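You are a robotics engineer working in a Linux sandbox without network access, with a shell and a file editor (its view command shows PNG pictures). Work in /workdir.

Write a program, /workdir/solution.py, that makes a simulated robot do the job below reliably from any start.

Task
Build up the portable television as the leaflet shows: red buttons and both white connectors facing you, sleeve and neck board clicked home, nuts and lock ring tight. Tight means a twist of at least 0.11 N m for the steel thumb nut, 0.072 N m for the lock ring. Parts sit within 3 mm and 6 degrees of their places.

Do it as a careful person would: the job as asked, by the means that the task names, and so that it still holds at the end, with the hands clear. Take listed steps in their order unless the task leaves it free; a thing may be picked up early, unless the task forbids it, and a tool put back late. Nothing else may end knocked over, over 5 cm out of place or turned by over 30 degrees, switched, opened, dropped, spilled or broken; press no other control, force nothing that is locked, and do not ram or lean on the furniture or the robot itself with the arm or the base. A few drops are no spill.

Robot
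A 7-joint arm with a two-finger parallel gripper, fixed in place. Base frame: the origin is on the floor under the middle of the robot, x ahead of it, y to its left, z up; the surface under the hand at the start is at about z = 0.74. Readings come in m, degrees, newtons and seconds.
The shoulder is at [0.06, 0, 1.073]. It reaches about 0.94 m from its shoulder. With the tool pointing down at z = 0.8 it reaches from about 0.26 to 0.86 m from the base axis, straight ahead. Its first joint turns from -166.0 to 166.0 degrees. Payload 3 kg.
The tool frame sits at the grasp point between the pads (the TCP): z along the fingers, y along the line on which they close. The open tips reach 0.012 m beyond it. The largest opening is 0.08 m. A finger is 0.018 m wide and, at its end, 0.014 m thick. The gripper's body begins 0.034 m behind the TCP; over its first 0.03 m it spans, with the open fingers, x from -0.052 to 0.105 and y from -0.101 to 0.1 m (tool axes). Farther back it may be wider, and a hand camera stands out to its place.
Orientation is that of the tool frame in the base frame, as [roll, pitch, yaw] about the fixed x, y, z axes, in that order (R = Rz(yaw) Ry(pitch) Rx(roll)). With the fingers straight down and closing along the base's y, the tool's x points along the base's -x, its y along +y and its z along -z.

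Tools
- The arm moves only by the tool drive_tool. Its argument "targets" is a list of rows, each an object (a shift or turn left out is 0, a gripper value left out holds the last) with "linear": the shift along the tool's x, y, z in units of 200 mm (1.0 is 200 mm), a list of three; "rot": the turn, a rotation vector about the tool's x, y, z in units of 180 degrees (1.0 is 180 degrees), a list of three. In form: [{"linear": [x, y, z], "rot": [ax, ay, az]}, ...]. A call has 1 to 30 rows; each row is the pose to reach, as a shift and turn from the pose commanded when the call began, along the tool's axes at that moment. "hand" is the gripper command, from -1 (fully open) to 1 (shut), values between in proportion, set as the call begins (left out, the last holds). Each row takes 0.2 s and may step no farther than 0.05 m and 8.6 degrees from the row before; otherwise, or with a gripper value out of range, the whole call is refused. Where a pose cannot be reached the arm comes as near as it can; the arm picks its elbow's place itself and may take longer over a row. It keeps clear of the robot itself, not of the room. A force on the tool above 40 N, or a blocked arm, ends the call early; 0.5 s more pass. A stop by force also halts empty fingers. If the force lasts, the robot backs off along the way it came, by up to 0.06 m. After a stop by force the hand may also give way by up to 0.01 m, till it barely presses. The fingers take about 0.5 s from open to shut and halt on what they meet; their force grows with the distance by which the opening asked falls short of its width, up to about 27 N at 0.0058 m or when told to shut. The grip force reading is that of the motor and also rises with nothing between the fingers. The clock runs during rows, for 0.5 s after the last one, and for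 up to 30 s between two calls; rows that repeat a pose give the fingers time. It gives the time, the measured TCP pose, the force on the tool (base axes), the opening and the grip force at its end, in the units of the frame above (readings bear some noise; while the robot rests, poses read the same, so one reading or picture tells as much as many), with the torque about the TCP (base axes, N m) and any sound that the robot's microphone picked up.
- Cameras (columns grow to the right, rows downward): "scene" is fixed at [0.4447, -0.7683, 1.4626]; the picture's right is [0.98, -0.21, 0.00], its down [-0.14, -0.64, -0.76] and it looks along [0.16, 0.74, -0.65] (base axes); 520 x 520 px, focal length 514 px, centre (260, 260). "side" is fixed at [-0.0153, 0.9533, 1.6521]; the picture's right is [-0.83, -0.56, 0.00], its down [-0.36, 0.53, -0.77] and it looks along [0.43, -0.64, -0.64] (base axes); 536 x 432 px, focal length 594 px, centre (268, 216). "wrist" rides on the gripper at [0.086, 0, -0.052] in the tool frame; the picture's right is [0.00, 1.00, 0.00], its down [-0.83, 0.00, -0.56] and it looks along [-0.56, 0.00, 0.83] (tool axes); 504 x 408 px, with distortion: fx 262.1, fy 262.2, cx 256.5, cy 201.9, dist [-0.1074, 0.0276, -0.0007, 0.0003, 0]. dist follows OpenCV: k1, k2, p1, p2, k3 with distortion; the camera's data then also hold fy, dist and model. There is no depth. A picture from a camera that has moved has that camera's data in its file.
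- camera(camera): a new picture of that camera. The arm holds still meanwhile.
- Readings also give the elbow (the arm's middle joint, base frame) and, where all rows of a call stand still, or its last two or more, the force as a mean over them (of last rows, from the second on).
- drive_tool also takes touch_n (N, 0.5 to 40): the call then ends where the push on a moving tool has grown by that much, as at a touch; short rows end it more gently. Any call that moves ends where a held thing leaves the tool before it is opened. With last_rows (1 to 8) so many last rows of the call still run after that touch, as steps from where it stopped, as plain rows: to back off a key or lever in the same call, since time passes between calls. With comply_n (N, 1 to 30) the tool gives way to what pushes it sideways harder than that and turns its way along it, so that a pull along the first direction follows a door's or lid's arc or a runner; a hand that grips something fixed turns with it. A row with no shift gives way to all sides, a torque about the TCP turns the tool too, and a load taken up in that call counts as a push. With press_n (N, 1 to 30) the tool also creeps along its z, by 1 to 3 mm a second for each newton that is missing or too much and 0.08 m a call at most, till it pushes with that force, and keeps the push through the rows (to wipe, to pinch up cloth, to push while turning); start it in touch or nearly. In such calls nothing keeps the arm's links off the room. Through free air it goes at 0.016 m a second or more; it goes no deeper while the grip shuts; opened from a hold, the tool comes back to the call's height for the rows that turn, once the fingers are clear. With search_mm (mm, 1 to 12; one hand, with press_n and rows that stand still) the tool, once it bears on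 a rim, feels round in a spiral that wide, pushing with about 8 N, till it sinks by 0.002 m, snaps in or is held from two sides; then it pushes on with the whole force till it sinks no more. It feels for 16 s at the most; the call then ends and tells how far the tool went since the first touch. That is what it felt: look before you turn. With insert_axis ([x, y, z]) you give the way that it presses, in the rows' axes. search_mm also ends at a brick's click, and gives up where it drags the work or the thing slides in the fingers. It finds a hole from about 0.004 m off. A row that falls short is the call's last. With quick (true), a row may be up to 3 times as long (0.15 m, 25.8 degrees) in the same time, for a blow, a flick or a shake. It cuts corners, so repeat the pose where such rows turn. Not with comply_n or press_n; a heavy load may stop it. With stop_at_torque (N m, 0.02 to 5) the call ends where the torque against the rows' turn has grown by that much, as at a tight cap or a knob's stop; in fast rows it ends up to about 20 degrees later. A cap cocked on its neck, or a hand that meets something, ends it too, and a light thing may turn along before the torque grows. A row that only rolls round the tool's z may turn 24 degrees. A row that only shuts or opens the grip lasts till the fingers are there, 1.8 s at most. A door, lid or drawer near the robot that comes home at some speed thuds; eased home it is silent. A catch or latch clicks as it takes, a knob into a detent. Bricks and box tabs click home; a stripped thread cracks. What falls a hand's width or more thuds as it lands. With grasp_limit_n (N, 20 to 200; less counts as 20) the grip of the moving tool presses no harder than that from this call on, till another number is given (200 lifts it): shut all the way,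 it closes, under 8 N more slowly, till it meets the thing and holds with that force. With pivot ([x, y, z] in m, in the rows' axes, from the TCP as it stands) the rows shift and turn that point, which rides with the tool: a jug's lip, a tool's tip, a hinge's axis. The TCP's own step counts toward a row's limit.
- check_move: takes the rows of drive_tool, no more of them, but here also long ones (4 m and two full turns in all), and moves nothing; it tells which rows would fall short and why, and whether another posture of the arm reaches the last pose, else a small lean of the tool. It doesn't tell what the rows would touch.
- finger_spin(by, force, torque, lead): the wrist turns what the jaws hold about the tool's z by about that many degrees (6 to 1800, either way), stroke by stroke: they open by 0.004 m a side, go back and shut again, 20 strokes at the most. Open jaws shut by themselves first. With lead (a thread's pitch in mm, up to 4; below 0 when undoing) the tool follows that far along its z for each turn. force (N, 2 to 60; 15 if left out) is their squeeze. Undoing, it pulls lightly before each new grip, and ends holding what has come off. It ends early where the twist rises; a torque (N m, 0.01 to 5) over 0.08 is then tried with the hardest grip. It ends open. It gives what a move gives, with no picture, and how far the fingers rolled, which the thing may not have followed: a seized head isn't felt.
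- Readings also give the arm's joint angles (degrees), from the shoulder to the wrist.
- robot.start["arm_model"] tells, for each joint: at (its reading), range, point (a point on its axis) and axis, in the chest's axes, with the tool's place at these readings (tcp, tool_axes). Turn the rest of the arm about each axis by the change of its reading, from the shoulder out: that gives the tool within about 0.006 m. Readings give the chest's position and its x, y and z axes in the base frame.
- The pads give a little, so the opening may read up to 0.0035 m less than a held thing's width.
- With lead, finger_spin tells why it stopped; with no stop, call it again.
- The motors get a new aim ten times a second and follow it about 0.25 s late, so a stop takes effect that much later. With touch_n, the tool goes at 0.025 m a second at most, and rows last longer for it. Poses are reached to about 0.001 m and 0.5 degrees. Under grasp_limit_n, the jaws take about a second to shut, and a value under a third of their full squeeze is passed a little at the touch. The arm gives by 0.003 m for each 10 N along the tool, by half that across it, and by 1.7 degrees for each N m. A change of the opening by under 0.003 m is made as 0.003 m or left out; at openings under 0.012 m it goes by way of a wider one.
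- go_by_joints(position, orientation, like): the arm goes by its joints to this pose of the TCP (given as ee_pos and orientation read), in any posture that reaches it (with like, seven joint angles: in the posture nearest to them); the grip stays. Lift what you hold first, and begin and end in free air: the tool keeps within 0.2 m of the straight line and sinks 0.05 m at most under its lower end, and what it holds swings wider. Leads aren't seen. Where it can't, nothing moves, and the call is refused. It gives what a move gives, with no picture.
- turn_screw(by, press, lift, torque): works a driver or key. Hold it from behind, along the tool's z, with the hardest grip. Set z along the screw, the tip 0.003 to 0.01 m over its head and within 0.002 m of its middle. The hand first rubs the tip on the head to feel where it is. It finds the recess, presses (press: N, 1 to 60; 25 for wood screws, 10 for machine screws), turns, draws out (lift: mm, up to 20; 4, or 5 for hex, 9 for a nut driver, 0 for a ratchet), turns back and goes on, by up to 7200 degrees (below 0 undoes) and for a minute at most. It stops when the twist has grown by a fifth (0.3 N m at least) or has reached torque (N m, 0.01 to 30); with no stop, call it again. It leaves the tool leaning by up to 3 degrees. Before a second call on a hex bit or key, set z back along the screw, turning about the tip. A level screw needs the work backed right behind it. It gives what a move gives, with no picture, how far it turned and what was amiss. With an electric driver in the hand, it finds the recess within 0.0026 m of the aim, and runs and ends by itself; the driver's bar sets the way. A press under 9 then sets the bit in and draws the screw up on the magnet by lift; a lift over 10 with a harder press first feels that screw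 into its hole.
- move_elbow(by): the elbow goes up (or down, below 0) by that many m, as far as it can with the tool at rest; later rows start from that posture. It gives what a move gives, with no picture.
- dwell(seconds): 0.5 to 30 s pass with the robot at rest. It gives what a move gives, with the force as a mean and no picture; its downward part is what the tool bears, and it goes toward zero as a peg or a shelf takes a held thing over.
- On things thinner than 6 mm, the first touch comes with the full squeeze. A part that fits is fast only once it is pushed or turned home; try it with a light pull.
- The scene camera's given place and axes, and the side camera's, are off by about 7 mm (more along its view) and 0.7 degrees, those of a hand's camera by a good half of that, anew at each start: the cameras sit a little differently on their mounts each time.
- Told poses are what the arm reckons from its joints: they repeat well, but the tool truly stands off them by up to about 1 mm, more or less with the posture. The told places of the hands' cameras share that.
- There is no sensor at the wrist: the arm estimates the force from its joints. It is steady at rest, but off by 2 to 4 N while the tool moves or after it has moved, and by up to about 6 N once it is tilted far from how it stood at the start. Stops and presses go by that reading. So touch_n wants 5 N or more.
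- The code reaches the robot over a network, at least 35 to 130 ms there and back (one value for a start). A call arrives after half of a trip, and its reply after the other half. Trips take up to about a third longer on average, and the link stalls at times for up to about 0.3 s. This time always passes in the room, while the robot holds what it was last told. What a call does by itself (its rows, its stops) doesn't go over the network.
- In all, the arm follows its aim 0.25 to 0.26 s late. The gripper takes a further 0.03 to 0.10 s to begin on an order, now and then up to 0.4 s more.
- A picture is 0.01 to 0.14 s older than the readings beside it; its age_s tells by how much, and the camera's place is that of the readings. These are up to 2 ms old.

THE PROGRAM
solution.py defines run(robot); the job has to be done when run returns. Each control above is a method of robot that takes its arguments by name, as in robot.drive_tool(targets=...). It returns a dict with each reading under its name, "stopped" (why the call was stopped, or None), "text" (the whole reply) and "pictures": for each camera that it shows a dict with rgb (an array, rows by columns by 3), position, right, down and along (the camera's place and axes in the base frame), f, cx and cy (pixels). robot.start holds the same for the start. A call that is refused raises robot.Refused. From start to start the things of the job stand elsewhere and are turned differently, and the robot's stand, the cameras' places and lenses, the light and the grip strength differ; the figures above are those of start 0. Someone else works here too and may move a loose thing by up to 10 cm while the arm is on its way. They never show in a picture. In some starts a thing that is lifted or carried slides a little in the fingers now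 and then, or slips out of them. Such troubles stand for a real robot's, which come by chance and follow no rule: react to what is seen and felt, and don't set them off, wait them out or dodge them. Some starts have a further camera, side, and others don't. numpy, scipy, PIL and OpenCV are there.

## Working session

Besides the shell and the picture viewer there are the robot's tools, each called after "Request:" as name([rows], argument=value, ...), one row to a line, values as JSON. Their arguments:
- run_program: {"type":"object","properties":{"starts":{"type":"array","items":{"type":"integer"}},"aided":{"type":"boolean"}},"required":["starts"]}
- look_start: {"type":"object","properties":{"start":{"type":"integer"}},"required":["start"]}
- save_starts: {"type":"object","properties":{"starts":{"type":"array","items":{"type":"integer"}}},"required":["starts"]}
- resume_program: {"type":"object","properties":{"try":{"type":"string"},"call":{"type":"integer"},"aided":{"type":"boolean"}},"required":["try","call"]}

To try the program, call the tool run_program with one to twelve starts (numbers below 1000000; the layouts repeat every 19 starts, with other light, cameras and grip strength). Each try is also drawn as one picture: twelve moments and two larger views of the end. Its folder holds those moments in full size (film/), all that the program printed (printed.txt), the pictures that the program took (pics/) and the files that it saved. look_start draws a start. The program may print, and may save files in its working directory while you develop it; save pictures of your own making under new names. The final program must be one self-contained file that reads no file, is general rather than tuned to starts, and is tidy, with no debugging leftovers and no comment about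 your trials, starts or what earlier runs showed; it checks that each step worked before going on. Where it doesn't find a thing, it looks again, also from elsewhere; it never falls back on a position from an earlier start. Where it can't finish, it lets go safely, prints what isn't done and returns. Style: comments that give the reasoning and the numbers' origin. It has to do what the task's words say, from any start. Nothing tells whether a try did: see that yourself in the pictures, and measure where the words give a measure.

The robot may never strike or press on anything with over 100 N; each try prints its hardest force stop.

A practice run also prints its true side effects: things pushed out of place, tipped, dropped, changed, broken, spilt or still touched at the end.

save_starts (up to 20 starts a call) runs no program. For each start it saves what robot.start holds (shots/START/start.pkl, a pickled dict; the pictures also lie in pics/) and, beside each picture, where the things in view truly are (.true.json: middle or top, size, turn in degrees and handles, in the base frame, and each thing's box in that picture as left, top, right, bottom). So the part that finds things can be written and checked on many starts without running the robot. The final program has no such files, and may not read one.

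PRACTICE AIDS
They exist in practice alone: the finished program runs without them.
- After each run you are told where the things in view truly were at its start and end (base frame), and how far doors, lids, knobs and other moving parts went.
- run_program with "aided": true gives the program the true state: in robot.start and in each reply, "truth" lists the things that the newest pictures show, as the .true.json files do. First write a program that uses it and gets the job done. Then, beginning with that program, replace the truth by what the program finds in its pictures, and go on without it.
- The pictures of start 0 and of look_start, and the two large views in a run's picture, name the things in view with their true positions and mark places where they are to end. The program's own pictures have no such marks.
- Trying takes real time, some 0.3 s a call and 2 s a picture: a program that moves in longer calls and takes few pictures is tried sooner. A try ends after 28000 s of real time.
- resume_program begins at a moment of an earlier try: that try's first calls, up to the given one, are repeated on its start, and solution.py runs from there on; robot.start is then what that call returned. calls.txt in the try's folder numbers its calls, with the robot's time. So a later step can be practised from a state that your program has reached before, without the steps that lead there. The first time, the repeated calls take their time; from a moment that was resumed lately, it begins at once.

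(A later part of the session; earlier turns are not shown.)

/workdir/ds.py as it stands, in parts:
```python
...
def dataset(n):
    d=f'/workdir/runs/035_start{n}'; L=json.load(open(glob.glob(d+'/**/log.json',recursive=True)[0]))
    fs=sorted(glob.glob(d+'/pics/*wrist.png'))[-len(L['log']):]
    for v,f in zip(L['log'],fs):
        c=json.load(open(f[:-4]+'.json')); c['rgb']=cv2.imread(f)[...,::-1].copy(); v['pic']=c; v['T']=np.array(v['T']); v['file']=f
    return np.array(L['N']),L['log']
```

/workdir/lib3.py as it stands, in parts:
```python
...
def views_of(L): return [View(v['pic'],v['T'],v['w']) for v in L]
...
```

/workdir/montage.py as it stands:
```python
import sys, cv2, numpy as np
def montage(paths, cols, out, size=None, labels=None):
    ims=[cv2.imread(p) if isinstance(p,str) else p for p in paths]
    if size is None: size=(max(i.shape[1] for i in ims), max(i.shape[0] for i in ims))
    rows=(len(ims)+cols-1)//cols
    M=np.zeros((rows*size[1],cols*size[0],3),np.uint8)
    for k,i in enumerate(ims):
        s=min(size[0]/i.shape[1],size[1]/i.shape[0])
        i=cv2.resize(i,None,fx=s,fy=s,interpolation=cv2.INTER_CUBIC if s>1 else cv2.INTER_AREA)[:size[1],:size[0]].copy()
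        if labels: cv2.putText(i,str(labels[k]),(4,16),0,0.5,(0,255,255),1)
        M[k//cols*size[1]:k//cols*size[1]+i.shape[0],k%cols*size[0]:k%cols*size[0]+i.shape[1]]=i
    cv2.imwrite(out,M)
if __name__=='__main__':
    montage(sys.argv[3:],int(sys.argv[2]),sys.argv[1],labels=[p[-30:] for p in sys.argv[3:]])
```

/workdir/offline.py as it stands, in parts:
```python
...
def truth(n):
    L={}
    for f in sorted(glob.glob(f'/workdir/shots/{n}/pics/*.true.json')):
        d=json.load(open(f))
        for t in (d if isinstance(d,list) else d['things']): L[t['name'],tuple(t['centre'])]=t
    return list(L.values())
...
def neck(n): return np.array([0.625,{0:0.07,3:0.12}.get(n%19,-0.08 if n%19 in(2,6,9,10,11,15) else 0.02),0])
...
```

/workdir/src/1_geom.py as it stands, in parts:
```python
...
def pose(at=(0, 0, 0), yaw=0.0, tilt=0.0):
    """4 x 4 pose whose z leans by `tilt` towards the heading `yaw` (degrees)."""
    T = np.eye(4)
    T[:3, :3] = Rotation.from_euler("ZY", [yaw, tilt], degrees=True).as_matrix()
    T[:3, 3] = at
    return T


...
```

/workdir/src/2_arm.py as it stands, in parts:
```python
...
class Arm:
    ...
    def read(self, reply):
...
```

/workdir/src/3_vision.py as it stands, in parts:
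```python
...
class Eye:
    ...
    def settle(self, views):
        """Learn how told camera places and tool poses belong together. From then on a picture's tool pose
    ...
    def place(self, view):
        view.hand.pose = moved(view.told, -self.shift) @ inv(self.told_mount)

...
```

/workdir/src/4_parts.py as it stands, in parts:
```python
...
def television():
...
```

```bash
cd /workdir; cat src/3_vision.py; cat src/4_parts.py
```

```text
# ---------------------------------------------------------------- seeing

def hand_shape(opening):
    """What the hand hides in its own pictures: the fingers, 1 mm larger all round, and the body."""
    half = opening / MM / 2
    return [Solid(-60, -33, (22, 100, 0))] + [
        Solid(z0, z1, (10.5, thick, 0), at=(0, side * (half + out)))
        for side in (-1, 1) for z0, z1, thick, out in ((-10, 13, 8.5, 7), (-21, -10, 11, 12), (-34, -21, 11, 18))]


class View:
    """A picture of the hand camera, with the gradients that edge finding needs."""

    def __init__(self, picture, tool, opening):
        self.rgb = cv2.GaussianBlur(np.asarray(picture["rgb"], np.float32), (0, 0), 0.6)
        u, _, v = np.linalg.svd(np.array([picture[k] for k in ("right", "down", "along")]).T)
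        self.told = pose(picture["position"])
        self.told[:3, :3] = u @ v
        self.focal = np.array([picture["f"], picture.get("fy", picture["f"])])
        self.centre = np.array([picture["cx"], picture["cy"]])
        self.distortion = picture.get("dist", [0] * 5)
        self.hand = Thing("hand", hand_shape(opening), tool)
        self.gx, self.gy = gradients(self.rgb)
        self.grain = 2 * np.median(norm(self.gx))       # gradients well above this are edges
        self.bearings = bearings(self.gx, self.gy, self.grain)

    def pixels(self, p):
        """Where points of the camera's frame lie in the picture; far outside if they are off its field."""
        k1, k2, p1, p2, k3 = self.distortion
        x, y = np.moveaxis(np.clip(p[..., :2] / np.maximum(p[..., 2:], 0.01), -1.6, 1.6), -1, 0)
        r2 = x * x + y * y
        g = 1 + r2 * (k1 + r2 * (k2 + r2 * k3)) + 2 * (p1 * y + p2 * x)
        return np.stack([x * g + p2 * r2, y * g + p1 * r2], -1) * self.focal + self.centre

    def shows(self, pixels):
        return ((pixels > 3) & (pixels < np.array(self.rgb.shape[1::-1]) - 4)).all(-1)


def gradients(rgb):
    return [cv2.Scharr(rgb, -1, dx, 1 - dx, scale=1 / 32) for dx in (1, 0)]


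def bearings(gx, gy, grain):
    """For each pixel the doubled direction across its edge, of length 1 at clear edges and 0 in flat
    places. It does not depend on contrast or its sign, which mirrors and the light keep changing."""
    xx, yy, xy = (cv2.GaussianBlur(cv2.transform(a * b, np.ones((1, 3))), (0, 0), 1) for a, b in ((gx, gx), (gy, gy), (gx, gy)))
    return np.stack([xx - yy, 2 * xy], -1) / (xx + yy + np.float32(grain) ** 2)[..., None]


def doubled(n):
    return np.stack([n[..., 0] ** 2 - n[..., 1] ** 2, 2 * n[..., 0] * n[..., 1]], -1)


def sample(image, pixels, how=cv2.INTER_LINEAR):
    return cv2.remap(image, pixels.astype(np.float32), None, how)


class Eye:
    """Finds things by laying their lines over the edges in the hand camera's pictures."""

    def __init__(self, things):
        self.things = things
        self.mount = None       # the camera's true pose in the tool frame
        self.told_mount = None
        self.shift = None       # by which all told camera places differ from the told tool poses

    def settle(self, views):
        """Learn how told camera places and tool poses belong together. From then on a picture's tool pose
        is taken from its camera place, since that is read at the moment of the picture."""
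        tools, told = np.array([v.hand.pose for v in views]), np.array([v.told for v in views])
        level = np.broadcast_to(np.eye(3)[:, :2], (len(views), 3, 2))
        x = np.linalg.lstsq(np.concatenate([tools[:, :3, :3], level], 2).reshape(-1, 5),
                            (told - tools)[:, :3, 3].ravel(), rcond=None)[0]
        self.told_mount, self.shift = pose(x[:3]), np.r_[x[3:], 0]
        self.told_mount[:3, :3] = Rotation.from_matrix((inv(tools) @ told)[:, :3, :3]).mean().as_matrix()
        self.mount = self.told_mount
        for view in views:
            self.place(view)

    def place(self, view):
        view.hand.pose = moved(view.told, -self.shift) @ inv(self.told_mount)

    def camera(self, view):
        return view.hand.pose @ self.mount

    def seen(self, view, points, *also, skip=None):
        """Which base-frame points are in the picture, and hidden by no known thing."""
        camera = self.camera(view)
        clear = view.shows(view.pixels(apply(inv(camera), points)))
        for thing in {view.hand, *also, *self.things} - {skip}:
            if thing.pose is not None and clear.any():
                clear[clear] = ~thing.hides(points[clear], camera[:3, 3])
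        return clear

    def lines(self, thing, view):
        """The thing's visible line points (in its own frame), their pixels, the unit normals in the
        picture, and the pixels per mm there."""
        camera = self.camera(view)
        edges = thing.edges(camera[:3, 3])
        points, ways = edges[self.seen(view, apply(thing.pose, edges[:, 0]), thing)].swapaxes(0, 1)
        T = inv(camera) @ thing.pose
        pixels = view.pixels(apply(T, points))
        along = view.pixels(apply(T, points + ways * 0.1 * MM)) - pixels
        normals = along[:, ::-1] * [1, -1] / norm(along)[:, None]
        return points, pixels, normals, view.focal[0] * MM / apply(T, points)[:, 2]

    def match(self, thing, view, span):
        """For each visible line point the edge within `span` pixels across it: the points, their
        pixels and normals, the offsets of the edges, and how far each is to be trusted."""
        points, pixels, normals, _ = self.lines(thing, view)
        if not len(points):
            return points, pixels, normals, points[:, 0], points[:, 0]
        steps = np.arange(-span - 0.5, span + 0.6, 0.5)
        across = pixels[:, None] + steps[:, None] * normals[:, None]
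        gx, gy = (sample(g, across, cv2.INTER_CUBIC) for g in (view.gx, view.gy))
        g = norm(gx * normals[:, None, :1] + gy * normals[:, None, 1:])
        clear = dot(sample(view.bearings, across), doubled(normals)[:, None])[:, 1:-1, 0].clip(0) ** 2
        left, mid, right = g[:, :-2], g[:, 1:-1], g[:, 2:]
        clear *= (mid > left) & (mid >= right)
        best = np.arange(len(g)), np.argmax(clear * np.sqrt(mid) * np.exp(-2 * (steps[1:-1] / span) ** 2), 1)
        peak = (right - left)[best] / np.maximum((2 * mid - left - right)[best], 1e-6) / 4
        return points, pixels, normals, steps[1:-1][best[1]] + peak.clip(-0.3, 0.3), clear[best]

    def fit(self, thing, views, leeway, spans=(3, 2, 1.5, 1.5), mount=(0,) * 6):
        """Move the thing, and the camera on its mount, until lines and edges agree (Gauss-Newton with
        Cauchy weights). `leeway` and `mount` say how far each may be off along and about its own axes
        (mm, degrees). Gives the share of its lines that lie on edges."""
        leeway = np.r_[leeway, mount].astype(float)
        free = np.flatnonzero(leeway)
        start, x, hits = (thing.pose, self.mount), np.zeros(12), np.zeros(0)

        def placed(x):
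            return start[0] @ twist(x[:6]), start[1] @ twist(x[6:])

        for span in spans:
            rows = []
            for view in views:
                points, pixels, normals, offsets, trust = self.match(thing, view, span)
                slopes = [dot(view.pixels(apply(inv(view.hand.pose @ m) @ p, points)) - pixels, normals) * 100
                          for p, m in (placed(x + 0.01 * unit) for unit in np.eye(12)[free])]
                rows.append(np.c_[offsets, trust, np.concatenate(slopes, 1)])
            rows = np.concatenate(rows)
            offsets, trust, J, step = rows[:, 0], rows[:, 1], rows[:, 2:], np.zeros(len(free))
            for _ in range(8):
                weights = trust / (1 + ((offsets - J @ step) / (0.3 * span)) ** 2)
                step = np.linalg.solve(J.T * weights @ J + np.diag(leeway[free] ** -2),
                                       J.T * weights @ offsets - x[free] / leeway[free] ** 2)
            x[free] += step
            thing.pose, self.mount = placed(x)
            hits = trust * np.exp(-(offsets - J @ step) ** 2)
        return hits.sum() / (len(hits) + 5)

    def plan(self, views, frame, half, cell, skip):
        """The pictures' edges as they would lie in the xy plane of `frame`, in a grid of cells. Edges
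        that truly lie in that plane add up over the pictures; the others smear out."""
        x, y = np.meshgrid(*(np.arange(-n, n + 1) * cell for n in half))
        grid = apply(frame, np.stack([x, y, 0 * x], -1)).astype(np.float32)
        coarse = cv2.resize(grid, None, fx=0.2, fy=0.2)
        total, weight = np.zeros(x.shape + (2,), np.float32), np.full(x.shape, 0.2, np.float32)
        for view in views:
            back = inv(self.camera(view)).astype(np.float32)
            sharp = np.minimum(view.focal[0] * cell / norm(apply(back, coarse)), 1)
            clear = self.seen(view, coarse.reshape(-1, 3), skip=skip).reshape(sharp.shape)
            if clear.any():
                share = cv2.resize(np.float32(clear * sharp ** 2), x.shape[::-1])
                flat = sample(view.rgb, view.pixels(apply(back, grid)))
                total += share[..., None] * bearings(*gradients(flat), view.grain)
                weight += share
        return total / weight[..., None]

    def guesses(self, thing, views, frame, half, cell, turns):
        """Poses within `half` (m) of `frame` at which the thing's top rims lie on edges, best first."""
        rims = [(s.z1, rim) for s in thing.solids if s.lines for rim in s.rims["t"]]
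        half, margin = (np.ones(2) * half / cell).astype(int), int(thing.reach / cell) + 1
        scores = np.zeros((len(turns), 2 * half[1] + 1, 2 * half[0] + 1), np.float32)
        for z in {z for z, _ in rims}:
            edges = self.plan(views, frame @ pose(UP * z), half + margin, cell, thing)
            marks = np.concatenate([rim for height, rim in rims if height == z])
            for score, turn in zip(scores, turns):
                points, ways = apply(pose(yaw=turn), marks).swapaxes(0, 1)
                pattern = np.zeros((2 * margin + 1, 2 * margin + 1, 2), np.float32)
                np.add.at(pattern, tuple(np.rint(points[:, 1::-1] / cell + margin).astype(int).T), -doubled(ways))
                score += cv2.matchTemplate(edges, pattern, cv2.TM_CCORR)
        best = scores.max(0)
        rows, columns = np.nonzero(best == cv2.dilate(best, np.ones((margin, margin))))
        order = np.argsort(-best[rows, columns])
        for r, c in zip(rows[order], columns[order]):
            yield frame @ pose(((c - half[0]) * cell, (r - half[1]) * cell, 0), turns[scores[:, r, c].argmax()])

    def vacant(self, thing, at):
        """Whether the thing could lie at this pose without running into another."""
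        return all(other.distance(apply(at, thing.skin), 0.01).min() > -1.5 * MM
                   and (thing.reach > 0.05 or other.reach > 0.05 or norm((at - other.pose)[:3, 3]) > 0.02)
                   for other in self.things if other is not thing and other.pose is not None)

    def find(self, thing, views, frame, half, turns=None, tries=5):
        """Put the thing where it is best seen within `half` (m) of `frame`. Gives how sure that is."""
        turns = turns or range(0, thing.period or 1, 10 if thing.reach < 0.05 else 5)
        guesses = self.guesses(thing, views, frame, half, max(1.5 * MM, thing.reach / 25), turns)
        best, thing.pose = (0, None), None
        for guess in itertools.islice((g for g in guesses if self.vacant(thing, g)), tries):
            thing.pose = guess
            sure = self.fit(thing, views, (3, 3, 0, 0, 0, 10 * bool(thing.period)), (4, 3, 2))
            best = max(best, (sure * self.likeness(thing, views), thing.pose), key=lambda b: b[0])
        sure, thing.pose = best
        return sure

    def likeness(self, thing, views):
        """From 0 to 1, how well the shares of red and blue on the thing's top suit it."""
        if not thing.tint:
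            return 1
        (radius, z), found = thing.tint[0], [np.zeros((0, 3))]
        points = apply(thing.pose, np.array([radius * heading(a) + UP * (z + 0.3) for a in range(0, 360, 20)]) * MM)
        for view in views:
            pixels = view.pixels(apply(inv(self.camera(view)), points))
            found.append(sample(view.rgb, pixels[None])[0][self.seen(view, points, thing)])
        rgb = np.concatenate(found)
        self.shade = np.median(rgb / (rgb.sum(1, keepdims=True) + 1), 0)[::2] if len(rgb) else None
        return 1 / (1 + (norm(self.shade - thing.tint[1]) / 0.07) ** 4) if len(rgb) else 0
# ---------------------------------------------------------------- the things of the job
# Sizes are in mm, as measured in close pictures. The set's frame has its origin under the neck, x away
# from the side with the buttons and y away from the speaker. Each part is given as it sits in the set.

PAIR = (-1, 1)
STUDS = [(-50, -145.2), (50, -145.2)]
PEGS = [(x, y) for x in (-63, 17) for y in (70, 0, -70)]


def television():
    bezel = dict(size=(100, 147.3, 10.5), at=(-7.4, -37.5))
    solids = [Solid(0, 5, lines="", **bezel), Solid(4, 21, hole=(97, 144.3, 7.5), lines="f", **bezel),
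              Solid(5, 54, (66, 84, 21), lines=""), Solid(54, 110, (65, 82, 21), top=29, lines=""),
              Solid(110, 150, 26, top=11, lines=""), Solid(150.3, 222.6, 11, lines="bs"), Solid(222.6, 232.1, 8)]
    for i, k in itertools.product(PAIR, PAIR):      # the tube's brass lugs on their pillars
        solids += [Solid(38.6, 40.1, (15.6, 8.2, 0), at=(68 * i, 85.1 * k), yaw=45 * i * k, lines="t"),
                   Solid(5, 38.6, 5.8, at=(76 * i, 93 * k), lines="s")]
    solids += [Solid(105, 121.5, (6.9, 4.9, 0), at=32 * heading(a), yaw=a, lines="f") for a in (0, 120, 240)]
    for at in STUDS:
        solids += [Solid(5, 11.9, 7.9, at=at), Solid(11.9, 20.4, 2.1, at=at, lines="fs")]
    solids += [Solid(5, 24.7, (4.6, 3.9, 0), at=(-92.1, 30.2 * k), lines="ts") for k in PAIR]
    return Thing("television", solids)


def peg_board():
    solids = [Solid(0, 8, (110, 100, 0), lines="t")]
    for x, y in PEGS:
        solids += [Solid(8, 20, 18, at=(x - 7, y), lines=""), Solid(20, 25, 13, at=(x - 7, y), lines="t")]
    return Thing("peg board", solids + [Solid(8, 28, (4.3, 4.5, 0), at=(90, 40 + 30 * k), lines="") for k in PAIR])


def leaflet():
    """The leaning card, from the middle of its foot: only ever kept clear of."""
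    return Thing("leaflet", [Solid(0, 290, (150, 215, 0), top=(4, 215, 0), at=(150, 0), lines="")])


class Part(Thing):
    """A loose part. `grip`: the TCP's height over its foot and its width there; `turns`: the hand's headings
    at which it can be gripped; `period`: the turn after which it looks the same; `tint`: a point on its top
    and the shares of red and blue there."""

    def __init__(self, name, solids, grip, turns=range(0, 360, 15), period=360, tint=None):
        super().__init__(name, solids, period=period, tint=tint)
        self.grip, self.width = np.array(grip) * MM
        self.turns = turns
        self.fitted = False


def loose_parts():
    tabs = [Solid(0, 2.8, (5, 4, 0), at=(25 * k, 0), lines="t") for k in PAIR]
    switches = [s for y in (-17, 0, 17) for s in (Solid(19.5, 26, (1.6, 3.9, 0), at=(-2.4, y), lines="ts"),
                                                  Solid(21, 24.5, (2, 1.7, 0), at=(-6, y), lines=""))]
    holes = [Solid(2, 2.01, 3.1, at=(50 * k, 0), lines="t") for k in PAIR]
    parts = [
        Part("degaussing loop", [Solid(2, 5, (77, 94.2, 35.6), hole=(68.2, 85.3, 26.8), lines="t")], (4, 7), period=180),
        Part("speaker", [Solid(0, 2, (59, 25, 0), lines="t"), Solid(2, 15, (32, 22, 22), top=13, lines=""),
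                         Solid(15, 27.7, 16.1, lines="ts")] + holes, (27, 33.3), period=180, tint=((8, 27.7), (0.39, 0.25))),
        Part("yoke", [Solid(0, 6, 36, lines="f"), Solid(6, 32.5, 34, top=21, lines=""), Solid(32.5, 40.5, 24.1),
                      Solid(40.5, 52.3, 15.4, hole=11.6, lines="ts"),
                      Solid(25, 34.3, (5.4, 12.9, 0), at=(-29.8, 0), lines="ts")], (58, 30.4)),
        Part("neck board", [Solid(0, 12.4, 12, lines=""), Solid(12.4, 14, (25.9, 25.9, 0), lines="t"),
                            Solid(14, 22.8, (3.5, 11, 0), at=(-20.6, 0))], (15, 50.8), (0, 90, 180, 270), tint=((12, 14), (0.22, 0.31))),
        Part("button board", [Solid(0, 40, (0.6, 30.1, 0), lines="fs")] + switches, (35, 59.7), (0, 180)),
        Part("sleeve", [Solid(0, 3.5, 18.8, lines="bs"), Solid(3.5, 29.5, 13.5, hole=11.6, lines="ts")], (30, 27.5), period=0, tint=((16, 3.5), (0.33, 0.33))),
        Part("lock ring", [Solid(0, 10.7, 20.2, hole=14.9)], (15.5, 39.1), period=0, tint=((17.5, 10.7), (0.5, 0.24)))]
    for colour, tint in (("white", (0.34, 0.325)), ("blue", (0.26, 0.42)), ("brown", (0.48, 0.23))):
        parts += [Part(colour + " ring", [Solid(0, 3, 21.1, hole=14.8, lines="t")] + tabs, (9.5, 41),
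                       [a + b for a in (0, 180) for b in (0, -15, 15, -30, 30)], 180, ((18, 3), tint)) for _ in PAIR]
    parts.append(Part("clamp", [Solid(0, 10.2, 18.1, hole=15.8, lines="t"), Solid(1, 9, (4.1, 3.9, 0), at=(0, -22.1), lines="t")],
                      (17.5, 34.8), [a + b for a in (90, 270) for b in range(-45, 46, 15)]))
    return parts + [Part("thumb nut", [Solid(0, 16.2, 9, hole=2.5, lines="t")], (17, 17), period=0, tint=((6, 16), (0.335, 0.325))) for _ in PAIR]
```

```bash
cd /workdir; cat src/t_world.py; echo ------; cat offline.py; echo ------; cat solution.py; echo -----; cat $(ls -d runs/034_* | head -1)/solution.py; echo; echo -----; cat lib3.py; echo ----; cat ds.py; echo ----; cat tmp/det.py
```

```text
np.set_printoptions(precision=4,suppress=True,linewidth=200)
S=Solid
def tv():
    s=[S(0,6,(100,152.5,10),at=(-5,-37.5)),S(0,15,(100,152.5,10),hole=(96,148,8),at=(-5,-37.5)),S(5,55,(68,87,20)),S(55,110,(66,86,20),top=28),S(100,113,42),S(110,149,26,top=11),S(149,221,11),S(221,232,8)]
    s+=[S(5,41,7,at=(x,y)) for x in(-76,76) for y in (-93,93)]
    return s
SH={'speaker':[S(0,2,(25,59,2)),S(2,28,17)],'loop':[S(0,8,(95,78,35),hole=(87,70,27))],'yoke clamp':[S(0,10,18,hole=15.75),S(0,10,(4,4,0),at=(22,0))],
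 'deflection yoke':[S(0,40,36,top=24),S(40,52,15.2)],'nut':[S(0,16,8.8)],'sleeve':[S(0,3,19),S(3,29.5,13.8)],'lock':[S(0,11,20)],'neck board':[S(0,23,(26,26,0))],'pole ring':[S(0,3,21)],'purity':[S(0,3,21)],'button':[S(0,40,(30,3,0))]}
def world(arm,N):
    T=pose((N[0],N[1],TABLE))
    arm.things=[Thing('set',tv(),T),Thing('pegs',[S(0,10,(90,110,0),at=(-5,-330))],T),Thing('leaflet',[S(0,320,(6,215,0))],T@pose((0.2,-0.23,0),0,27))]
    for t in arm.robot.camera(camera='scene')['truth']:
        for k in SH:
            if k in t['name']:
                P=pose((*t['centre'][:2],t['foot_top_z'][0] if 'loop' not in k else 0.74),t['yaw'])
                if 'clamp' in k: P=P@pose((-0.004,0,0))
                arm.things.append(Thing(t['name'],SH[k],P))
def get(arm,name,n=0): return [t for t in arm.things if name in t.name][n]
def show(a,tag):
    extra=[l[:200] for l in a.text.split('\n') if l.split(':')[0] not in ('time','ee_pos','orientation','wrist_force','torque','opening','grip_force','joint angles','elbow','chest position','chest axes',"joints allow a turn about the tool's z of",'truth','mean force')]
    print(tag,a.text.split('\n')[0],a.pose[:3,3],'yaw %.1f'%yaw_of(a.pose@np.diag([-1.,1,-1,1])),'F',a.force,'w',a.opening,extra)
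def tell(a,name,cam='wrist',near=None):
    L=[t for t in a.robot.camera(camera=cam)['truth'] if name in t['name']]
    if near is not None: L=sorted(L,key=lambda t:norm(np.array(t['centre'])-near))[:1]
    for t in L: print('   TRUTH',*[v for k,v in t.items() if k not in('box','size')])
    return L[0] if L else None
N=np.array([0.625,-0.08,0])
def refresh(a,t,cam='wrist'):
    r=tell(a,t.name,cam,t.pose[:3,3]); P=pose((*r['centre'][:2],r['foot_top_z'][0] if 'loop' not in t.name else r['centre'][2]-0.004),r['yaw'])
    if 'clamp' in t.name: P=P@pose((-0.004,0,0))
    d=norm((P-t.pose)[:3,3]); t.pose=P; return d
def pick(a,t,Gs,w,goal=None,down=0.1):
    for _ in range(3):
        best=None
        for G in Gs:
            T=t.pose@G; r=a.hand_room(np.array([T,raised(T,0.02),raised(T,0.05)]),w,[t]).min()
            if r<0.003 or a.posture(raised(T,0.04),T) is None: continue
            if goal is not None:
                ok=[g for g in goal if a.hand_room((g@G)[None],w,a.things)[0]>0.001 and a.posture(raised(g@G,down),g@G) is not None]
                if not ok: continue
            best=G; break
        if best is None: raise Trouble('no grasp '+t.name)
        a.fingers(w); a.travel(raised(T,0.04),T)
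        if refresh(a,t)<0.002: break
    a.line(t.pose@G); a.fingers(0,grasp_limit_n=200); a.load,a.grasp=t,inv(a.pose)@t.pose; show(a,'got '+t.name); a.line(raised(a.aim,0.03))
    return ok[0] if goal is not None else None
def drop(a,w):
    a.fingers(w); a.load=None
def V(z,yaws=range(0,360,15),tilt=0): return [tool_pose((0,0,z*MM),y,tilt) for y in yaws]
------
exec(open('/workdir/lib2.py').read())
import json,glob,time,sys
def truth(n):
    L={}
    for f in sorted(glob.glob(f'/workdir/shots/{n}/pics/*.true.json')):
        d=json.load(open(f))
        for t in (d if isinstance(d,list) else d['things']): L[t['name'],tuple(t['centre'])]=t
    return list(L.values())
class Fake:
    """kinematic stand-in"""
    Refused=KeyError
    def __init__(s,n):
        s.n=n; s.q=np.array([[22.1, -36.2, 0.4, 148.4, 0.3, 67.8, 22.2]]); s.T=forward(s.q)[0][0]; s.w=0.08; s.t=0; s.start=s.reply()
    def reply(s): return {'orientation':Rotation.from_matrix(s.T[:3,:3]).as_euler('xyz',degrees=True),'ee_pos':s.T[:3,3].copy(),'joint angles':s.q[0],'opening':s.w,'wrist_force':[0,0,0],'text':'time: %.1f'%s.t,'time':s.t}
    def camera(s,camera): return {'truth':truth(s.n)}
    def drive_tool(s,targets,hand=None,**k):
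        T0=s.T
        for r in targets:
            s.T=T0@twist(np.r_[np.array(r['linear'])*200,np.array(r['rot'])*180]); s.q,ok=follow(s.q,s.T); s.t+=0.2
            if not ok[0]: print('!! not reached',s.T[:3,3],s.q)
        if hand is not None: s.w=(1-hand)*0.04
        s.t+=0.6; return s.reply()
    def go_by_joints(s,position,orientation,like):
        s.t+=0.6+np.abs(s.q-like).max()/60; s.q=np.array([like]); s.T=forward(s.q)[0][0]; return s.reply()
def neck(n): return np.array([0.625,{0:0.07,3:0.12}.get(n%19,-0.08 if n%19 in(2,6,9,10,11,15) else 0.02),0])
def setup(n):
    a=Arm(Fake(n)); world(a,neck(n)); return a
if __name__=='__main__' and len(sys.argv)>1:
    exec(open('/workdir/solution.py').read()); run(Fake(int(sys.argv[1])))
------
exec(open('/workdir/lib2.py').read())
import json
def eye_pose(x,y,z,yaw,tilt): return tool_pose((x,y,z),yaw,tilt)@pose((-0.086,0,0.052))
SURVEY=[(0.46,0.28,80),(0.42,0.03,90),(0.42,-0.27,90),(0.42,-0.55,70),(0.52,-0.36,0),(0.72,-0.42,90),(0.70,-0.10,-80),(0.70,0.18,-80),(0.62,0.45,-60),(0.52,0.22,0)]
def run(robot):
    a=Arm(robot); log=[]
    def snap(tag):
        r=robot.camera(camera='wrist'); log.append(dict(tag=tag,T=a.pose.tolist(),w=a.opening,q=a.q[0].tolist(),truth=r['truth']))
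    N=np.array([0.625,max(t['centre'][1] for t in robot.camera(camera='scene')['truth'] if 'purity' in t['name'])+0.26,0])
    world(a,N)
    for x,y,yaw in SURVEY:
        a.travel(eye_pose(x,y,1.14,yaw,10)); snap('survey')
    for t in [t for v in log for t in v['truth']]:
        for k in SH:
            if k in t['name'] and not any(o.name==t['name'] and norm(o.pose[:2,3]-t['centre'][:2])<0.02 for o in a.things):
                P=pose((*t['centre'][:2],t['foot_top_z'][0] if 'loop' not in k else 0.74),t['yaw'])
                a.things.append(Thing(t['name'],SH[k],P@pose((-0.004*('clamp' in k),0,0))))
    a.travel(tool_pose(N+[0,0,1.01],-90)); snap('neck')
    for y in (0,90,170): a.line(tool_pose(N+[0,0,1.01],y),turn=23); snap('neck')
    for tag,p,y in (('posts',(-0.09,0,0.84),0),('speaker seat',(0,-0.145,0.82),90),('stud',(-0.049,-0.145,0.80),45),('stud',(0.049,-0.145,0.80),120)):
        try: a.travel(tool_pose(N+p,y)); snap(tag)
        except (Trouble,robot.Refused) as e: print(tag,e)
    H={'button':35,'speaker':27,'nut':17,'deflection':58,'clamp':17.5,'sleeve':30,'purity':9.5,'four':9.5,'six':9.5,'lock':14,'neck board':15}
    for k,h in H.items():
        for t in [t for t in a.things if k in t.name][:2 if k=='nut' else 1]:
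            yaws=(90,) if k in('button','purity','four','six') else range(0,360,90 if k=='neck board' else 15)
            Ts=np.array([t.pose@tool_pose((0,0,h*MM),y,tl) for tl in (0,10,-10,20,-20,30,40,45) for y in yaws]); tl=np.repeat([0,10,10,20,20,30,40,45],len(yaws))
            w=0.075 if k in('button','neck board') else 0.035 if k=='nut' else 0.055
            back=pose((0,0,-0.05))
            r=np.min([a.hand_room(Ts@pose((0,0,-d)),w,[t]) for d in (0,0.025,0.05)],0)
            for i in np.argsort(tl-np.minimum(r,0.015)/MM+0.01*np.abs([yaw_of(T@np.diag([-1.,1,-1,1])) for T in Ts])):
                if r[i]>0.003 and a.posture(Ts[i]@back,Ts[i]) is not None:
                    try: a.fingers(w); a.travel(Ts[i]@back,Ts[i]); snap(t.name); log[-1]['tilt']=int(tl[i])
                    except (Trouble,robot.Refused) as e: print(t.name,str(e)[:80])
                    break
            else: print('no grasp',t.name,t.pose[:2,3])
    print(' '.join(v['tag'].split()[-1]+':%d'%v['tilt'] for v in log if v.get('tilt')))
    json.dump(dict(N=N.tolist(),log=log),open('log.json','w'))
-----
exec(open('/workdir/lib2.py').read())
def run(robot):
    a=Arm(robot)
    N=np.array([0.625,max(t['centre'][1] for t in robot.camera(camera='scene')['truth'] if 'purity' in t['name'])+0.26,0])
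    world(a,N); a.edge=0.21; L=get(a,'loop')
    F=min((L.pose@pose(yaw=s) for s in (0,180)),key=lambda F:F[0,0])   # held side at +x of F
    G=tool_pose((0.09,0,0.0135),-90); E=pose((0.18,0.41,TABLE),165)@pose((-0.09,0,0))
    way=[F@G,raised(F@G,0.01)]; mid=pose((0.38,0.36,TABLE),yaw_of(F)); way.append(raised(mid@G,0.01))
    for k in (1,2,3): way.append(raised(pose(mid[:3,3]+(E-mid)[:3,3]*k/3,yaw_of(F)+wrap(165-yaw_of(F))*k/3)@G,0.01))
    a.fingers(0.025); a.travel(raised(way[0],0.04),*way); a.line(raised(way[0],0.005)); a.line(way[0],step=0.003); a.fingers(0); a.line(*way[1:],step=0.03); a.line(raised(a.aim,-0.009)); show(a,'edge'); a.fingers(0.024); refresh(a,L)
    if abs(L.pose[0,3]-0.26)<0.03: E=L.pose@pose(yaw=0 if L.pose[0,0]<0 else 180)
    else: L.pose=E
    T=E@pose((0.09,0,0.004),0,40)@tool_pose((0,0,0),-90); arc=[E@pose((-0.09,0,0.004),0,-t)@pose((0.09,0,-0.004))@inv(E)@T for t in (20,40)]
    V0=E@tool_pose((0.09,0,0.04),-90); a.line(V0); pre=T@pose((0,0,-0.03)); a.travel(V0,pre,T,*arc); print(a.q); a.line(pre,T); print(a.q); a.fingers(0); show(a,'deep')
    a.load,a.grasp=L,inv(a.pose)@E
    a.line(*arc,raised(arc[-1],0.1)); show(a,'up'); tell(a,'loop','scene'); robot.camera(camera='wrist')
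    P=[(-110,1.17,0),(-110,0.996,0),(0,0.996,10),(38,0.996,25),(44,0.95,36),(50,0.905,38),(68,0.873,38),(82,0.84,38),(87,0.818,38)]
    Ts=[pose(N+[0,y*MM,z])@twist([0,0,0,-r,0,0])@tool_pose((0,0,0),0) for y,z,r in P]
    a.travel(*Ts); show(a,'there'); tell(a,'loop','scene')
    for T in Ts[1:]:
        a.line(T,step=0.03); tell(a,'loop','scene')
    show(a,'laid'); drop(a,0.022); tell(a,'loop','scene'); a.line(a.aim@pose((0,0,-0.05))); show(a,'rel'); refresh(a,L,'scene'); a.robot.camera(camera='wrist')

-----
for f in ('1_geom','2_arm','3_vision','4_parts'): exec(open(f'/workdir/src/{f}.py').read())
np.set_printoptions(precision=2,suppress=True,linewidth=200)
import json,sys,time
sys.path.insert(0,'/workdir')
from ds import *
from montage import montage
def views_of(L): return [View(v['pic'],v['T'],v['w']) for v in L]
def overlay(eye,things,view,around=None,half=None,scale=4,gain=1.0,match=False,size=None):
    im=(255*(np.clip(view.rgb,0,255)/255)**(1/gain)).astype(np.uint8)[...,::-1]
    if around is None: x0=y0=0; c=im
    else:
        p=apply(inv(eye.camera(view)),np.array(around)); u=view.pixels(p); h=int(half*262/p[2])+1
        x0,y0=int(u[0])-h,int(u[1])-h; c=cv2.getRectSubPix(im,(2*h+1,2*h+1),(x0+h,y0+h))
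        if size: scale=size/(2*h+1)
    c=cv2.resize(c,None,fx=scale,fy=scale,interpolation=cv2.INTER_CUBIC)
    for t in things:
        P,px,n,off,tr=eye.match(t,view,2)
        for a,b,o,w in zip(px,n,off,tr):
            q=((a-[x0,y0]+0.5)*scale-0.5); col=(0,255,0) if w>0.3 and abs(o)<0.7 else (0,255,255) if w>0.3 else (0,0,255)
            cv2.circle(c,tuple((q*16).astype(int).tolist()),20,col,-1,cv2.LINE_AA,4)
    return c
----
import json,glob,numpy as np,cv2,os
STARTS=[190,191,193,195,197,198,201,202,203,205,206,208]
def dataset(n):
    d=f'/workdir/runs/035_start{n}'; L=json.load(open(glob.glob(d+'/**/log.json',recursive=True)[0]))
    fs=sorted(glob.glob(d+'/pics/*wrist.png'))[-len(L['log']):]
    for v,f in zip(L['log'],fs):
        c=json.load(open(f[:-4]+'.json')); c['rgb']=cv2.imread(f)[...,::-1].copy(); v['pic']=c; v['T']=np.array(v['T']); v['file']=f
    return np.array(L['N']),L['log']
----
exec(open('/workdir/learn.py').read())
import pickle
NAMES={'oval speaker':'speaker','deflection yoke':'yoke','magnet sleeve':'sleeve','yoke clamp':'clamp','steel thumb nut':'thumb nut','purity ring':'brown ring','four-pole ring':'blue ring','six-pole ring':'white ring'}
def truths(L):
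    D={(t['name'],tuple(np.round(t['centre'],2))):t for l in L for t in l['truth']}
    return [(NAMES.get(t['name'],t['name']),pose((*t['centre'][:2],0.74 if t['foot_top_z'][0]<0.742 else t['foot_top_z'][0]),t['yaw'])@pose((-0.004*('clamp' in t['name']),0.0037*('button' in t['name']),0),90*('loop' not in t['name'] or 1))) for t in D.values()]
if __name__=='__main__':
  shades={}
  for n in map(int,sys.argv[1:]):
    N,L=dataset(n); V=views_of(L); T=television(); e=Eye([T]); e.settle(V[:10]); [e.place(v) for v in V]; t0=time.time()
    area=pose((0.6,-0.03,TABLE)); half=(0.38,0.58)
    g=[next(e.guesses(T,V[:10],area,half,0.006,range(-30,31,3)))]; T.pose=g[0]; print(n,'set',untwist(pose(-N-[0,0,TABLE])@g[0])[[0,1,5]],'%.1fs'%(time.time()-t0),end=' ')
    s=e.fit(T,V[:10],(5,5,0,0,0,1),spans=(10,7,5,3,2),mount=(4,4,4,.5,.5,.5));s=e.fit(T,V[:14],(5,5,0,0,0,1),spans=(4,3,2,1.5),mount=(4,4,4,.5,.5,.5))
    B=peg_board(); B.pose=next(e.guesses(B,V[:10],area,half,0.004,range(-30,31,3))); s2=e.fit(B,V[:10],(5,5,0,0,0,2),spans=(5,3,2)); print('%.2f pegs %.2f'%(s,s2),untwist(inv(T.pose)@B.pose)[[0,1,5]],'%.1fs'%(time.time()-t0))
    F=leaflet(); F.pose=T.pose@pose((0.195,-0.23,0)); e.things+=[B,F]; TR=truths(L[:10])
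    for p in loose_parts():
        t0=time.time(); z=0.02 if 'ring' in p.name and 'lock' not in p.name else 0.008 if 'button' in p.name else 0
        fr,h=(raised(B.pose,z),0.11) if z else (area,half)
        VV=V[:14]; e.things.append(p); s=e.find(p,VV,fr,h,turns=(-10,0,10,170,180,190) if 'button' in p.name else None,tries=6 if z==0.02 else 4); ok=p.pose is not None and [P for nm,P in TR if nm==p.name and norm((P-p.pose)[:3,3])<0.004 and (not p.period or abs(wrap(yaw_of(P)-yaw_of(p.pose),p.period))<8)]
        if ok and p.tint: e.likeness(p,VV); shades.setdefault(p.name,[]).append(e.shade)
        print('%s %.2f%s'%(p.name[:5],s,'' if ok else ' WRONG %s'%(p.pose is not None and untwist(p.pose)[[0,1,5]])),end=' | ')
    print()
  for k,v in shades.items(): print(k,np.round(np.array(v).mean(0),3).tolist(),np.round(np.array(v).std(0),3).tolist())
```

View /workdir/start0/pics/000_scene.png

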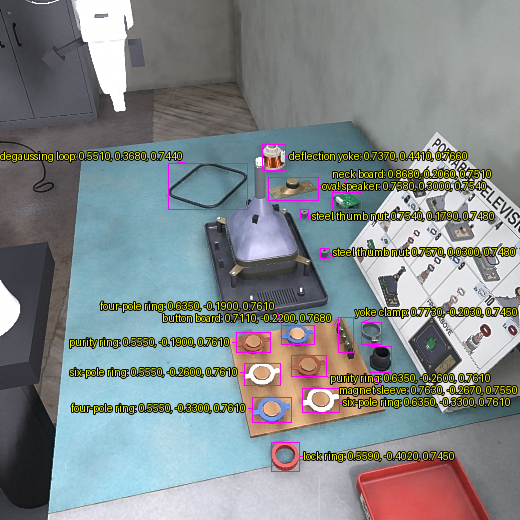

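View /workdir/tmp/l.png

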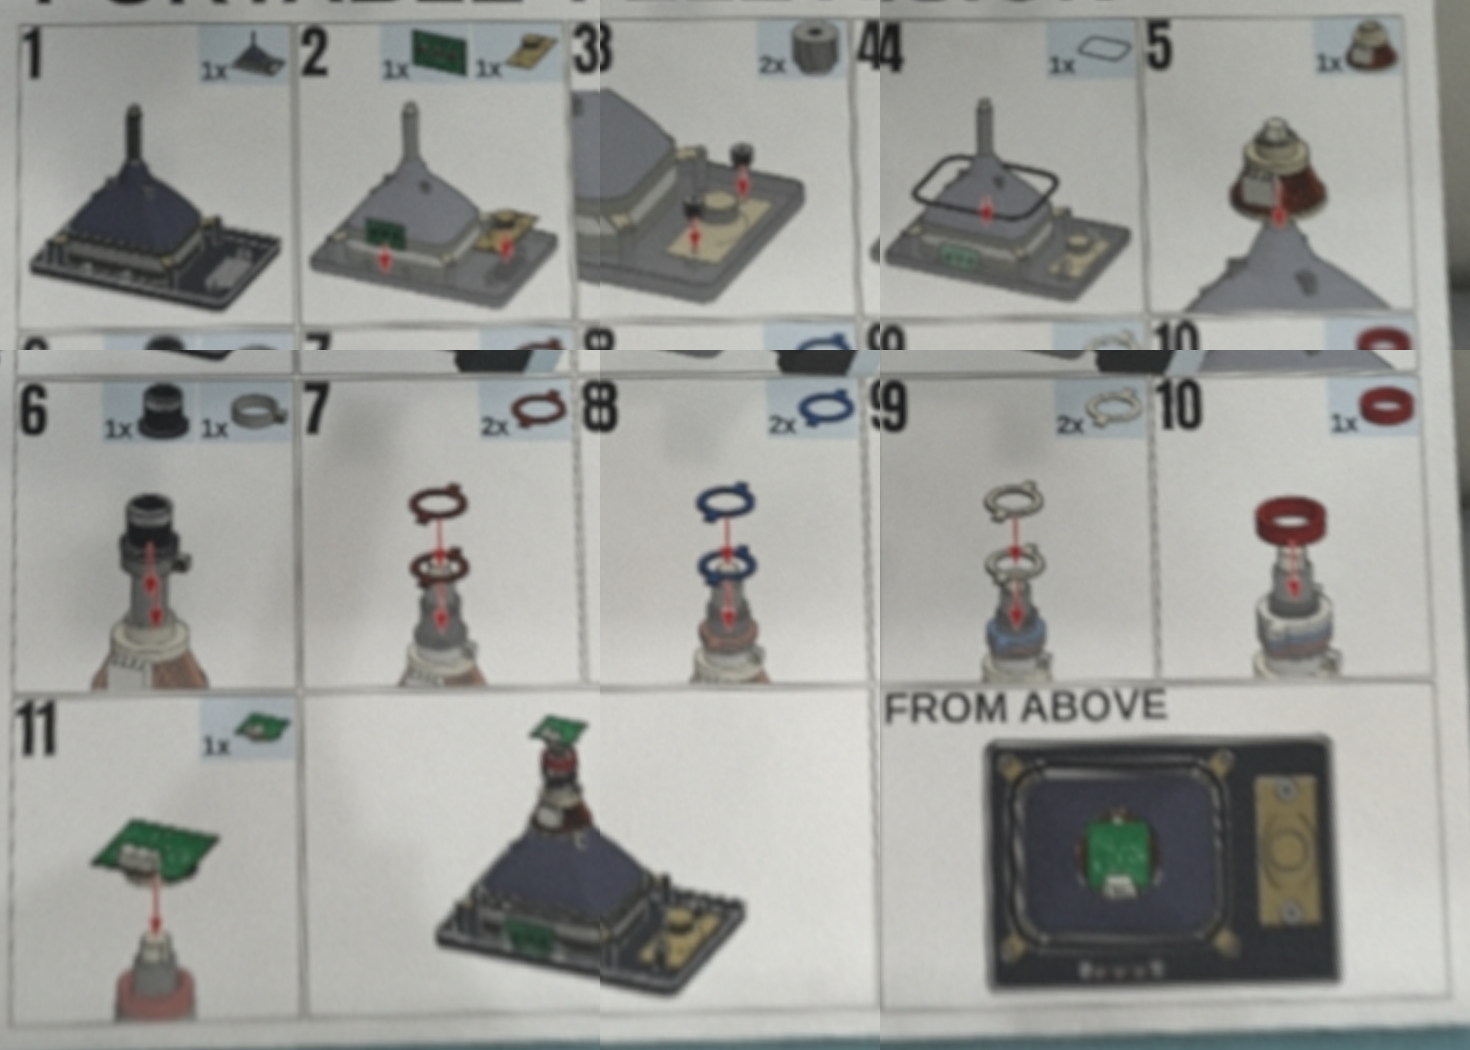

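```bash
cd /workdir; cat > tmp/leaf.py <<'E'
exec(open('/workdir/lib3.py').read())
import pickle
n=int(sys.argv[1]); N,L=dataset(n); V=views_of(L[:14]); T=television(); e=Eye([T]); e.settle(V[:10]); [e.place(v) for v in V]
T.pose=pose((N[0],N[1],TABLE)); e.fit(T,V[:10],(5,5,0,0,0,1),spans=(10,7,5,3,2),mount=(4,4,4,.5,.5,.5))
ims=[]
for k in (2,4,9,3):
    v=V[k]; im=cv2.resize(np.clip(v.rgb,0,255).astype(np.uint8)[...,::-1],None,fx=1.6,fy=1.6); ims.append(im)
cv2.imwrite('tmp/o.png',np.vstack([np.hstack(ims[:2]),np.hstack(ims[2:])]))
pickle.dump(e.mount,open('tmp/m.pkl','wb'))
E
python3 tmp/leaf.py 201; cat learn.py | head -60; python3 - <<'E'
exec(open('/workdir/offline.py').read().split("if __name__")[0])
for n in range(19):
    N=neck(n); print(n,N[1],' '.join('%s(%.2f,%.2f,%d)'%(t['name'].split()[-1][:4] if 'board' not in t['name'] else t['name'][:4],*t['centre'][:2],t['yaw']) for t in truth(n) if 'pole' not in t['name'] and 'purity' not in t['name']))
E
```

```text
"""offline: measure model dimensions over many starts"""
exec(open('/workdir/lib3.py').read())
def learn(model,P,groups,spans=(4,3,2,2,1.5),fixed=(),sig=3.0):
    """groups: dicts with eye, views, thing, leeway(6), mount(6)"""
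    keys=[k for k in P if k not in fixed]; P=dict(P); P0=dict(P)
    for g in groups: g['x']=np.zeros(12); g['p0']=g['thing'].pose; g['m0']=g['eye'].mount
    for span in spans:
        base=model(**P); pert=[model(**{**P,k:P[k]+0.01}) for k in keys]
        H=np.eye(len(keys))/sig**2; b=np.array([P0[k]-P[k] for k in keys])/sig**2; back=[]; sc=[]
        for g in groups:
            e,t=g['eye'],g['thing']; t.solids=base; lee=np.r_[g['leeway'],g['mount']].astype(float); free=np.flatnonzero(lee); rows=[]
            for v in g['views']:
                pts,px,n,off,tr=e.match(t,v,span)
                if not len(pts): continue
                cam=e.camera(v); E=t.edges(cam[:3,3]); m=e.seen(v,apply(t.pose,E[:,0]),t); J=[]
                for s in pert:
                    t.solids=s; E2=t.edges(cam[:3,3]); t.solids=base
                    d=dot(v.pixels(apply(inv(cam)@t.pose,E2[m,0]))-px,n)*100 if E2.shape==E.shape else np.zeros((len(pts),1))
                    J.append(np.where(abs(d)<8,d,0))
                for u in np.eye(12)[free]:
                    x=g['x']+0.01*u; J.append(dot(v.pixels(apply(inv(v.hand.pose@g['m0']@twist(x[6:]))@g['p0']@twist(x[:6]),pts))-px,n)*100)
                rows.append(np.c_[off,tr,np.concatenate(J,1)])
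            rows=np.concatenate(rows); off,tr,J=rows[:,0],rows[:,1],rows[:,2:]; w=tr/(1+(off/(0.4*span))**2); k=len(keys)
            A=J.T*w@J; r=J.T*w@off; D=np.linalg.inv(A[k:,k:]+np.diag(lee[free]**-2)); r[k:]-=g['x'][free]/lee[free]**2
            H+=A[:k,:k]-A[:k,k:]@D@A[k:,:k]; b+=r[:k]-A[:k,k:]@D@r[k:]; back.append((D,A[k:,:k],r[k:],free)); sc.append((tr*np.exp(-off**2)).mean())
        s=np.linalg.solve(H,b)*1.3
        for k,d in zip(keys,s): P[k]+=d
        for g,(D,B,r,free) in zip(groups,back):
            g['x'][free]+=D@(r*1.3-B@s); g['thing'].pose=g['p0']@twist(g['x'][:6]); g['eye'].mount=g['m0']@twist(g['x'][6:])
    for g in groups: g['thing'].solids=model(**P)
    print('score %.2f'%np.mean(sc),', '.join(f'{k}={v:.2f}' for k,v in P.items()))
    return P
0 0.07 spea(0.76,0.30,-81) butt(0.71,-0.22,-90) loop(0.55,0.37,49) yoke(0.74,0.44,73) clam(0.77,-0.20,-97) nut(0.76,0.03,20) nut(0.75,0.18,60) slee(0.76,-0.27,172) ring(0.56,-0.40,-115) neck(0.87,0.21,-75)
1 0.02 spea(0.62,0.20,-97) butt(0.71,-0.27,-90) loop(0.70,0.38,26) yoke(0.91,0.21,61) clam(0.78,-0.42,89) nut(0.84,0.04,18) nut(0.80,-0.08,-121) slee(0.77,-0.17,-46) ring(0.42,-0.45,-99) neck(0.79,0.15,25)
2 -0.08 spea(0.93,0.04,-17) butt(0.71,-0.37,-90) loop(0.53,0.21,-56) yoke(0.76,0.19,46) clam(0.79,-0.42,41) nut(0.74,0.11,-80) nut(0.79,-0.22,165) slee(0.47,-0.34,-4) ring(0.67,-0.54,105) neck(0.82,-0.02,44)
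3 0.12 spea(0.78,0.26,2) butt(0.71,-0.17,-90) loop(0.55,0.38,-13) yoke(0.89,0.21,-38) clam(0.78,-0.04,-66) nut(0.78,-0.23,-13) nut(0.80,0.16,172) slee(0.63,-0.35,52) ring(0.45,-0.33,-74) neck(0.79,0.39,80)
4 0.02 spea(0.69,0.32,165) butt(0.71,-0.27,-90) loop(0.54,0.32,82) yoke(0.83,0.24,165) clam(0.36,-0.23,118) nut(0.77,0.08,-135) nut(0.58,-0.44,-151) slee(0.76,-0.40,-84) ring(0.49,-0.44,-4) neck(0.44,-0.05,61)
5 0.02 spea(0.39,0.10,7) butt(0.71,-0.27,-90) loop(0.48,0.33,97) yoke(0.79,0.28,161) clam(0.77,-0.19,-110) nut(0.78,0.06,-54) nut(0.86,0.10,-60) slee(0.76,-0.30,56) ring(0.75,-0.45,-48) neck(0.82,0.17,-32)
6 -0.08 spea(0.92,0.05,-166) butt(0.71,-0.37,-90) loop(0.53,0.17,-95) yoke(0.75,0.21,-166) clam(0.78,-0.29,-78) nut(0.47,-0.24,-157) nut(0.78,-0.14,-161) slee(0.79,-0.45,-110) ring(0.61,-0.56,23) neck(0.82,0.06,180)
7 0.02 spea(0.76,0.18,-84) butt(0.71,-0.27,-90) loop(0.55,0.35,70) yoke(0.80,0.33,-66) clam(0.71,-0.45,168) nut(0.48,-0.22,-128) nut(0.42,-0.01,149) slee(0.77,-0.32,20) ring(0.36,-0.27,162) neck(0.89,0.17,-60)
8 0.02 spea(0.77,0.22,-95) butt(0.71,-0.27,-90) loop(0.53,0.29,34) yoke(0.72,0.33,138) clam(0.78,-0.23,-97) nut(0.79,0.08,86) nut(0.77,-0.31,52) slee(0.78,-0.12,-53) ring(0.77,-0.44,-98) neck(0.87,0.09,49)
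9 -0.08 spea(0.94,0.08,168) butt(0.71,-0.37,-90) loop(0.58,0.16,79) yoke(0.75,0.26,-90) clam(0.62,-0.55,90) nut(0.77,-0.29,-111) nut(0.77,-0.36,-6) slee(0.79,-0.43,-93) ring(0.75,-0.54,-83) neck(0.83,0.03,139)
10 -0.08 spea(0.71,0.20,64) butt(0.71,-0.37,-90) loop(0.49,0.20,48) yoke(0.89,0.20,-105) clam(0.78,-0.32,-65) nut(0.49,-0.37,-171) nut(0.79,-0.03,44) slee(0.76,-0.42,57) ring(0.56,-0.55,105) neck(0.82,0.09,-72)
11 -0.08 spea(0.72,0.16,-171) butt(0.71,-0.37,-90) loop(0.54,0.20,99) yoke(0.71,0.29,142) clam(0.77,-0.14,47) nut(0.64,-0.30,34) nut(0.77,-0.21,-143) slee(0.63,-0.54,9) ring(0.76,-0.40,-57) neck(0.79,-0.00,-43)
12 0.02 spea(0.86,0.26,-162) butt(0.71,-0.27,-90) loop(0.55,0.28,69) yoke(0.72,0.33,141) clam(0.79,-0.17,-7) nut(0.77,0.10,-147) nut(0.85,0.09,143) slee(0.76,-0.35,-153) ring(0.66,-0.45,15) neck(0.79,-0.00,-74)
13 0.02 spea(0.75,0.26,86) butt(0.71,-0.27,-90) loop(0.52,0.31,104) yoke(0.75,0.41,-62) clam(0.36,-0.25,-103) nut(0.44,0.02,-56) nut(0.76,-0.14,69) slee(0.81,-0.44,159) ring(0.43,-0.40,92) neck(0.91,0.13,142)
14 0.02 spea(0.87,0.17,139) butt(0.71,-0.27,-90) loop(0.52,0.36,99) yoke(0.76,0.38,-84) clam(0.37,-0.35,-103) nut(0.44,-0.05,154) nut(0.79,-0.36,140) slee(0.79,-0.30,-111) ring(0.67,-0.45,-58) neck(0.80,0.05,-137)
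15 -0.08 spea(0.88,0.04,13) butt(0.71,-0.37,-90) loop(0.44,0.15,-166) yoke(0.83,0.19,-102) clam(0.44,-0.42,118) nut(0.80,-0.15,41) nut(0.48,-0.26,126) slee(0.79,-0.25,-18) ring(0.70,-0.55,149) neck(0.77,-0.09,163)
16 0.02 spea(0.88,0.24,-119) butt(0.71,-0.27,-90) loop(0.42,0.27,102) yoke(0.68,0.26,106) clam(0.73,-0.43,139) nut(0.75,0.17,-171) nut(0.46,-0.17,29) slee(0.45,-0.38,-24) ring(0.63,-0.45,44) neck(0.81,0.12,63)
17 0.02 spea(0.84,0.14,-78) butt(0.71,-0.27,-90) loop(0.47,0.28,-51) yoke(0.84,0.37,-2) clam(0.84,0.06,-89) nut(0.75,-0.03,116) nut(0.59,-0.20,108) slee(0.79,-0.36,24) ring(0.77,-0.45,-113) neck(0.73,0.24,1)
18 0.02 spea(0.78,0.16,-169) butt(0.71,-0.27,-90) loop(0.51,0.35,73) yoke(0.84,0.29,-11) clam(0.39,-0.05,10) nut(0.69,0.17,1) nut(0.79,-0.30,-29) slee(0.49,-0.45,53) ring(0.79,-0.40,128) neck(0.78,-0.02,-54)
```

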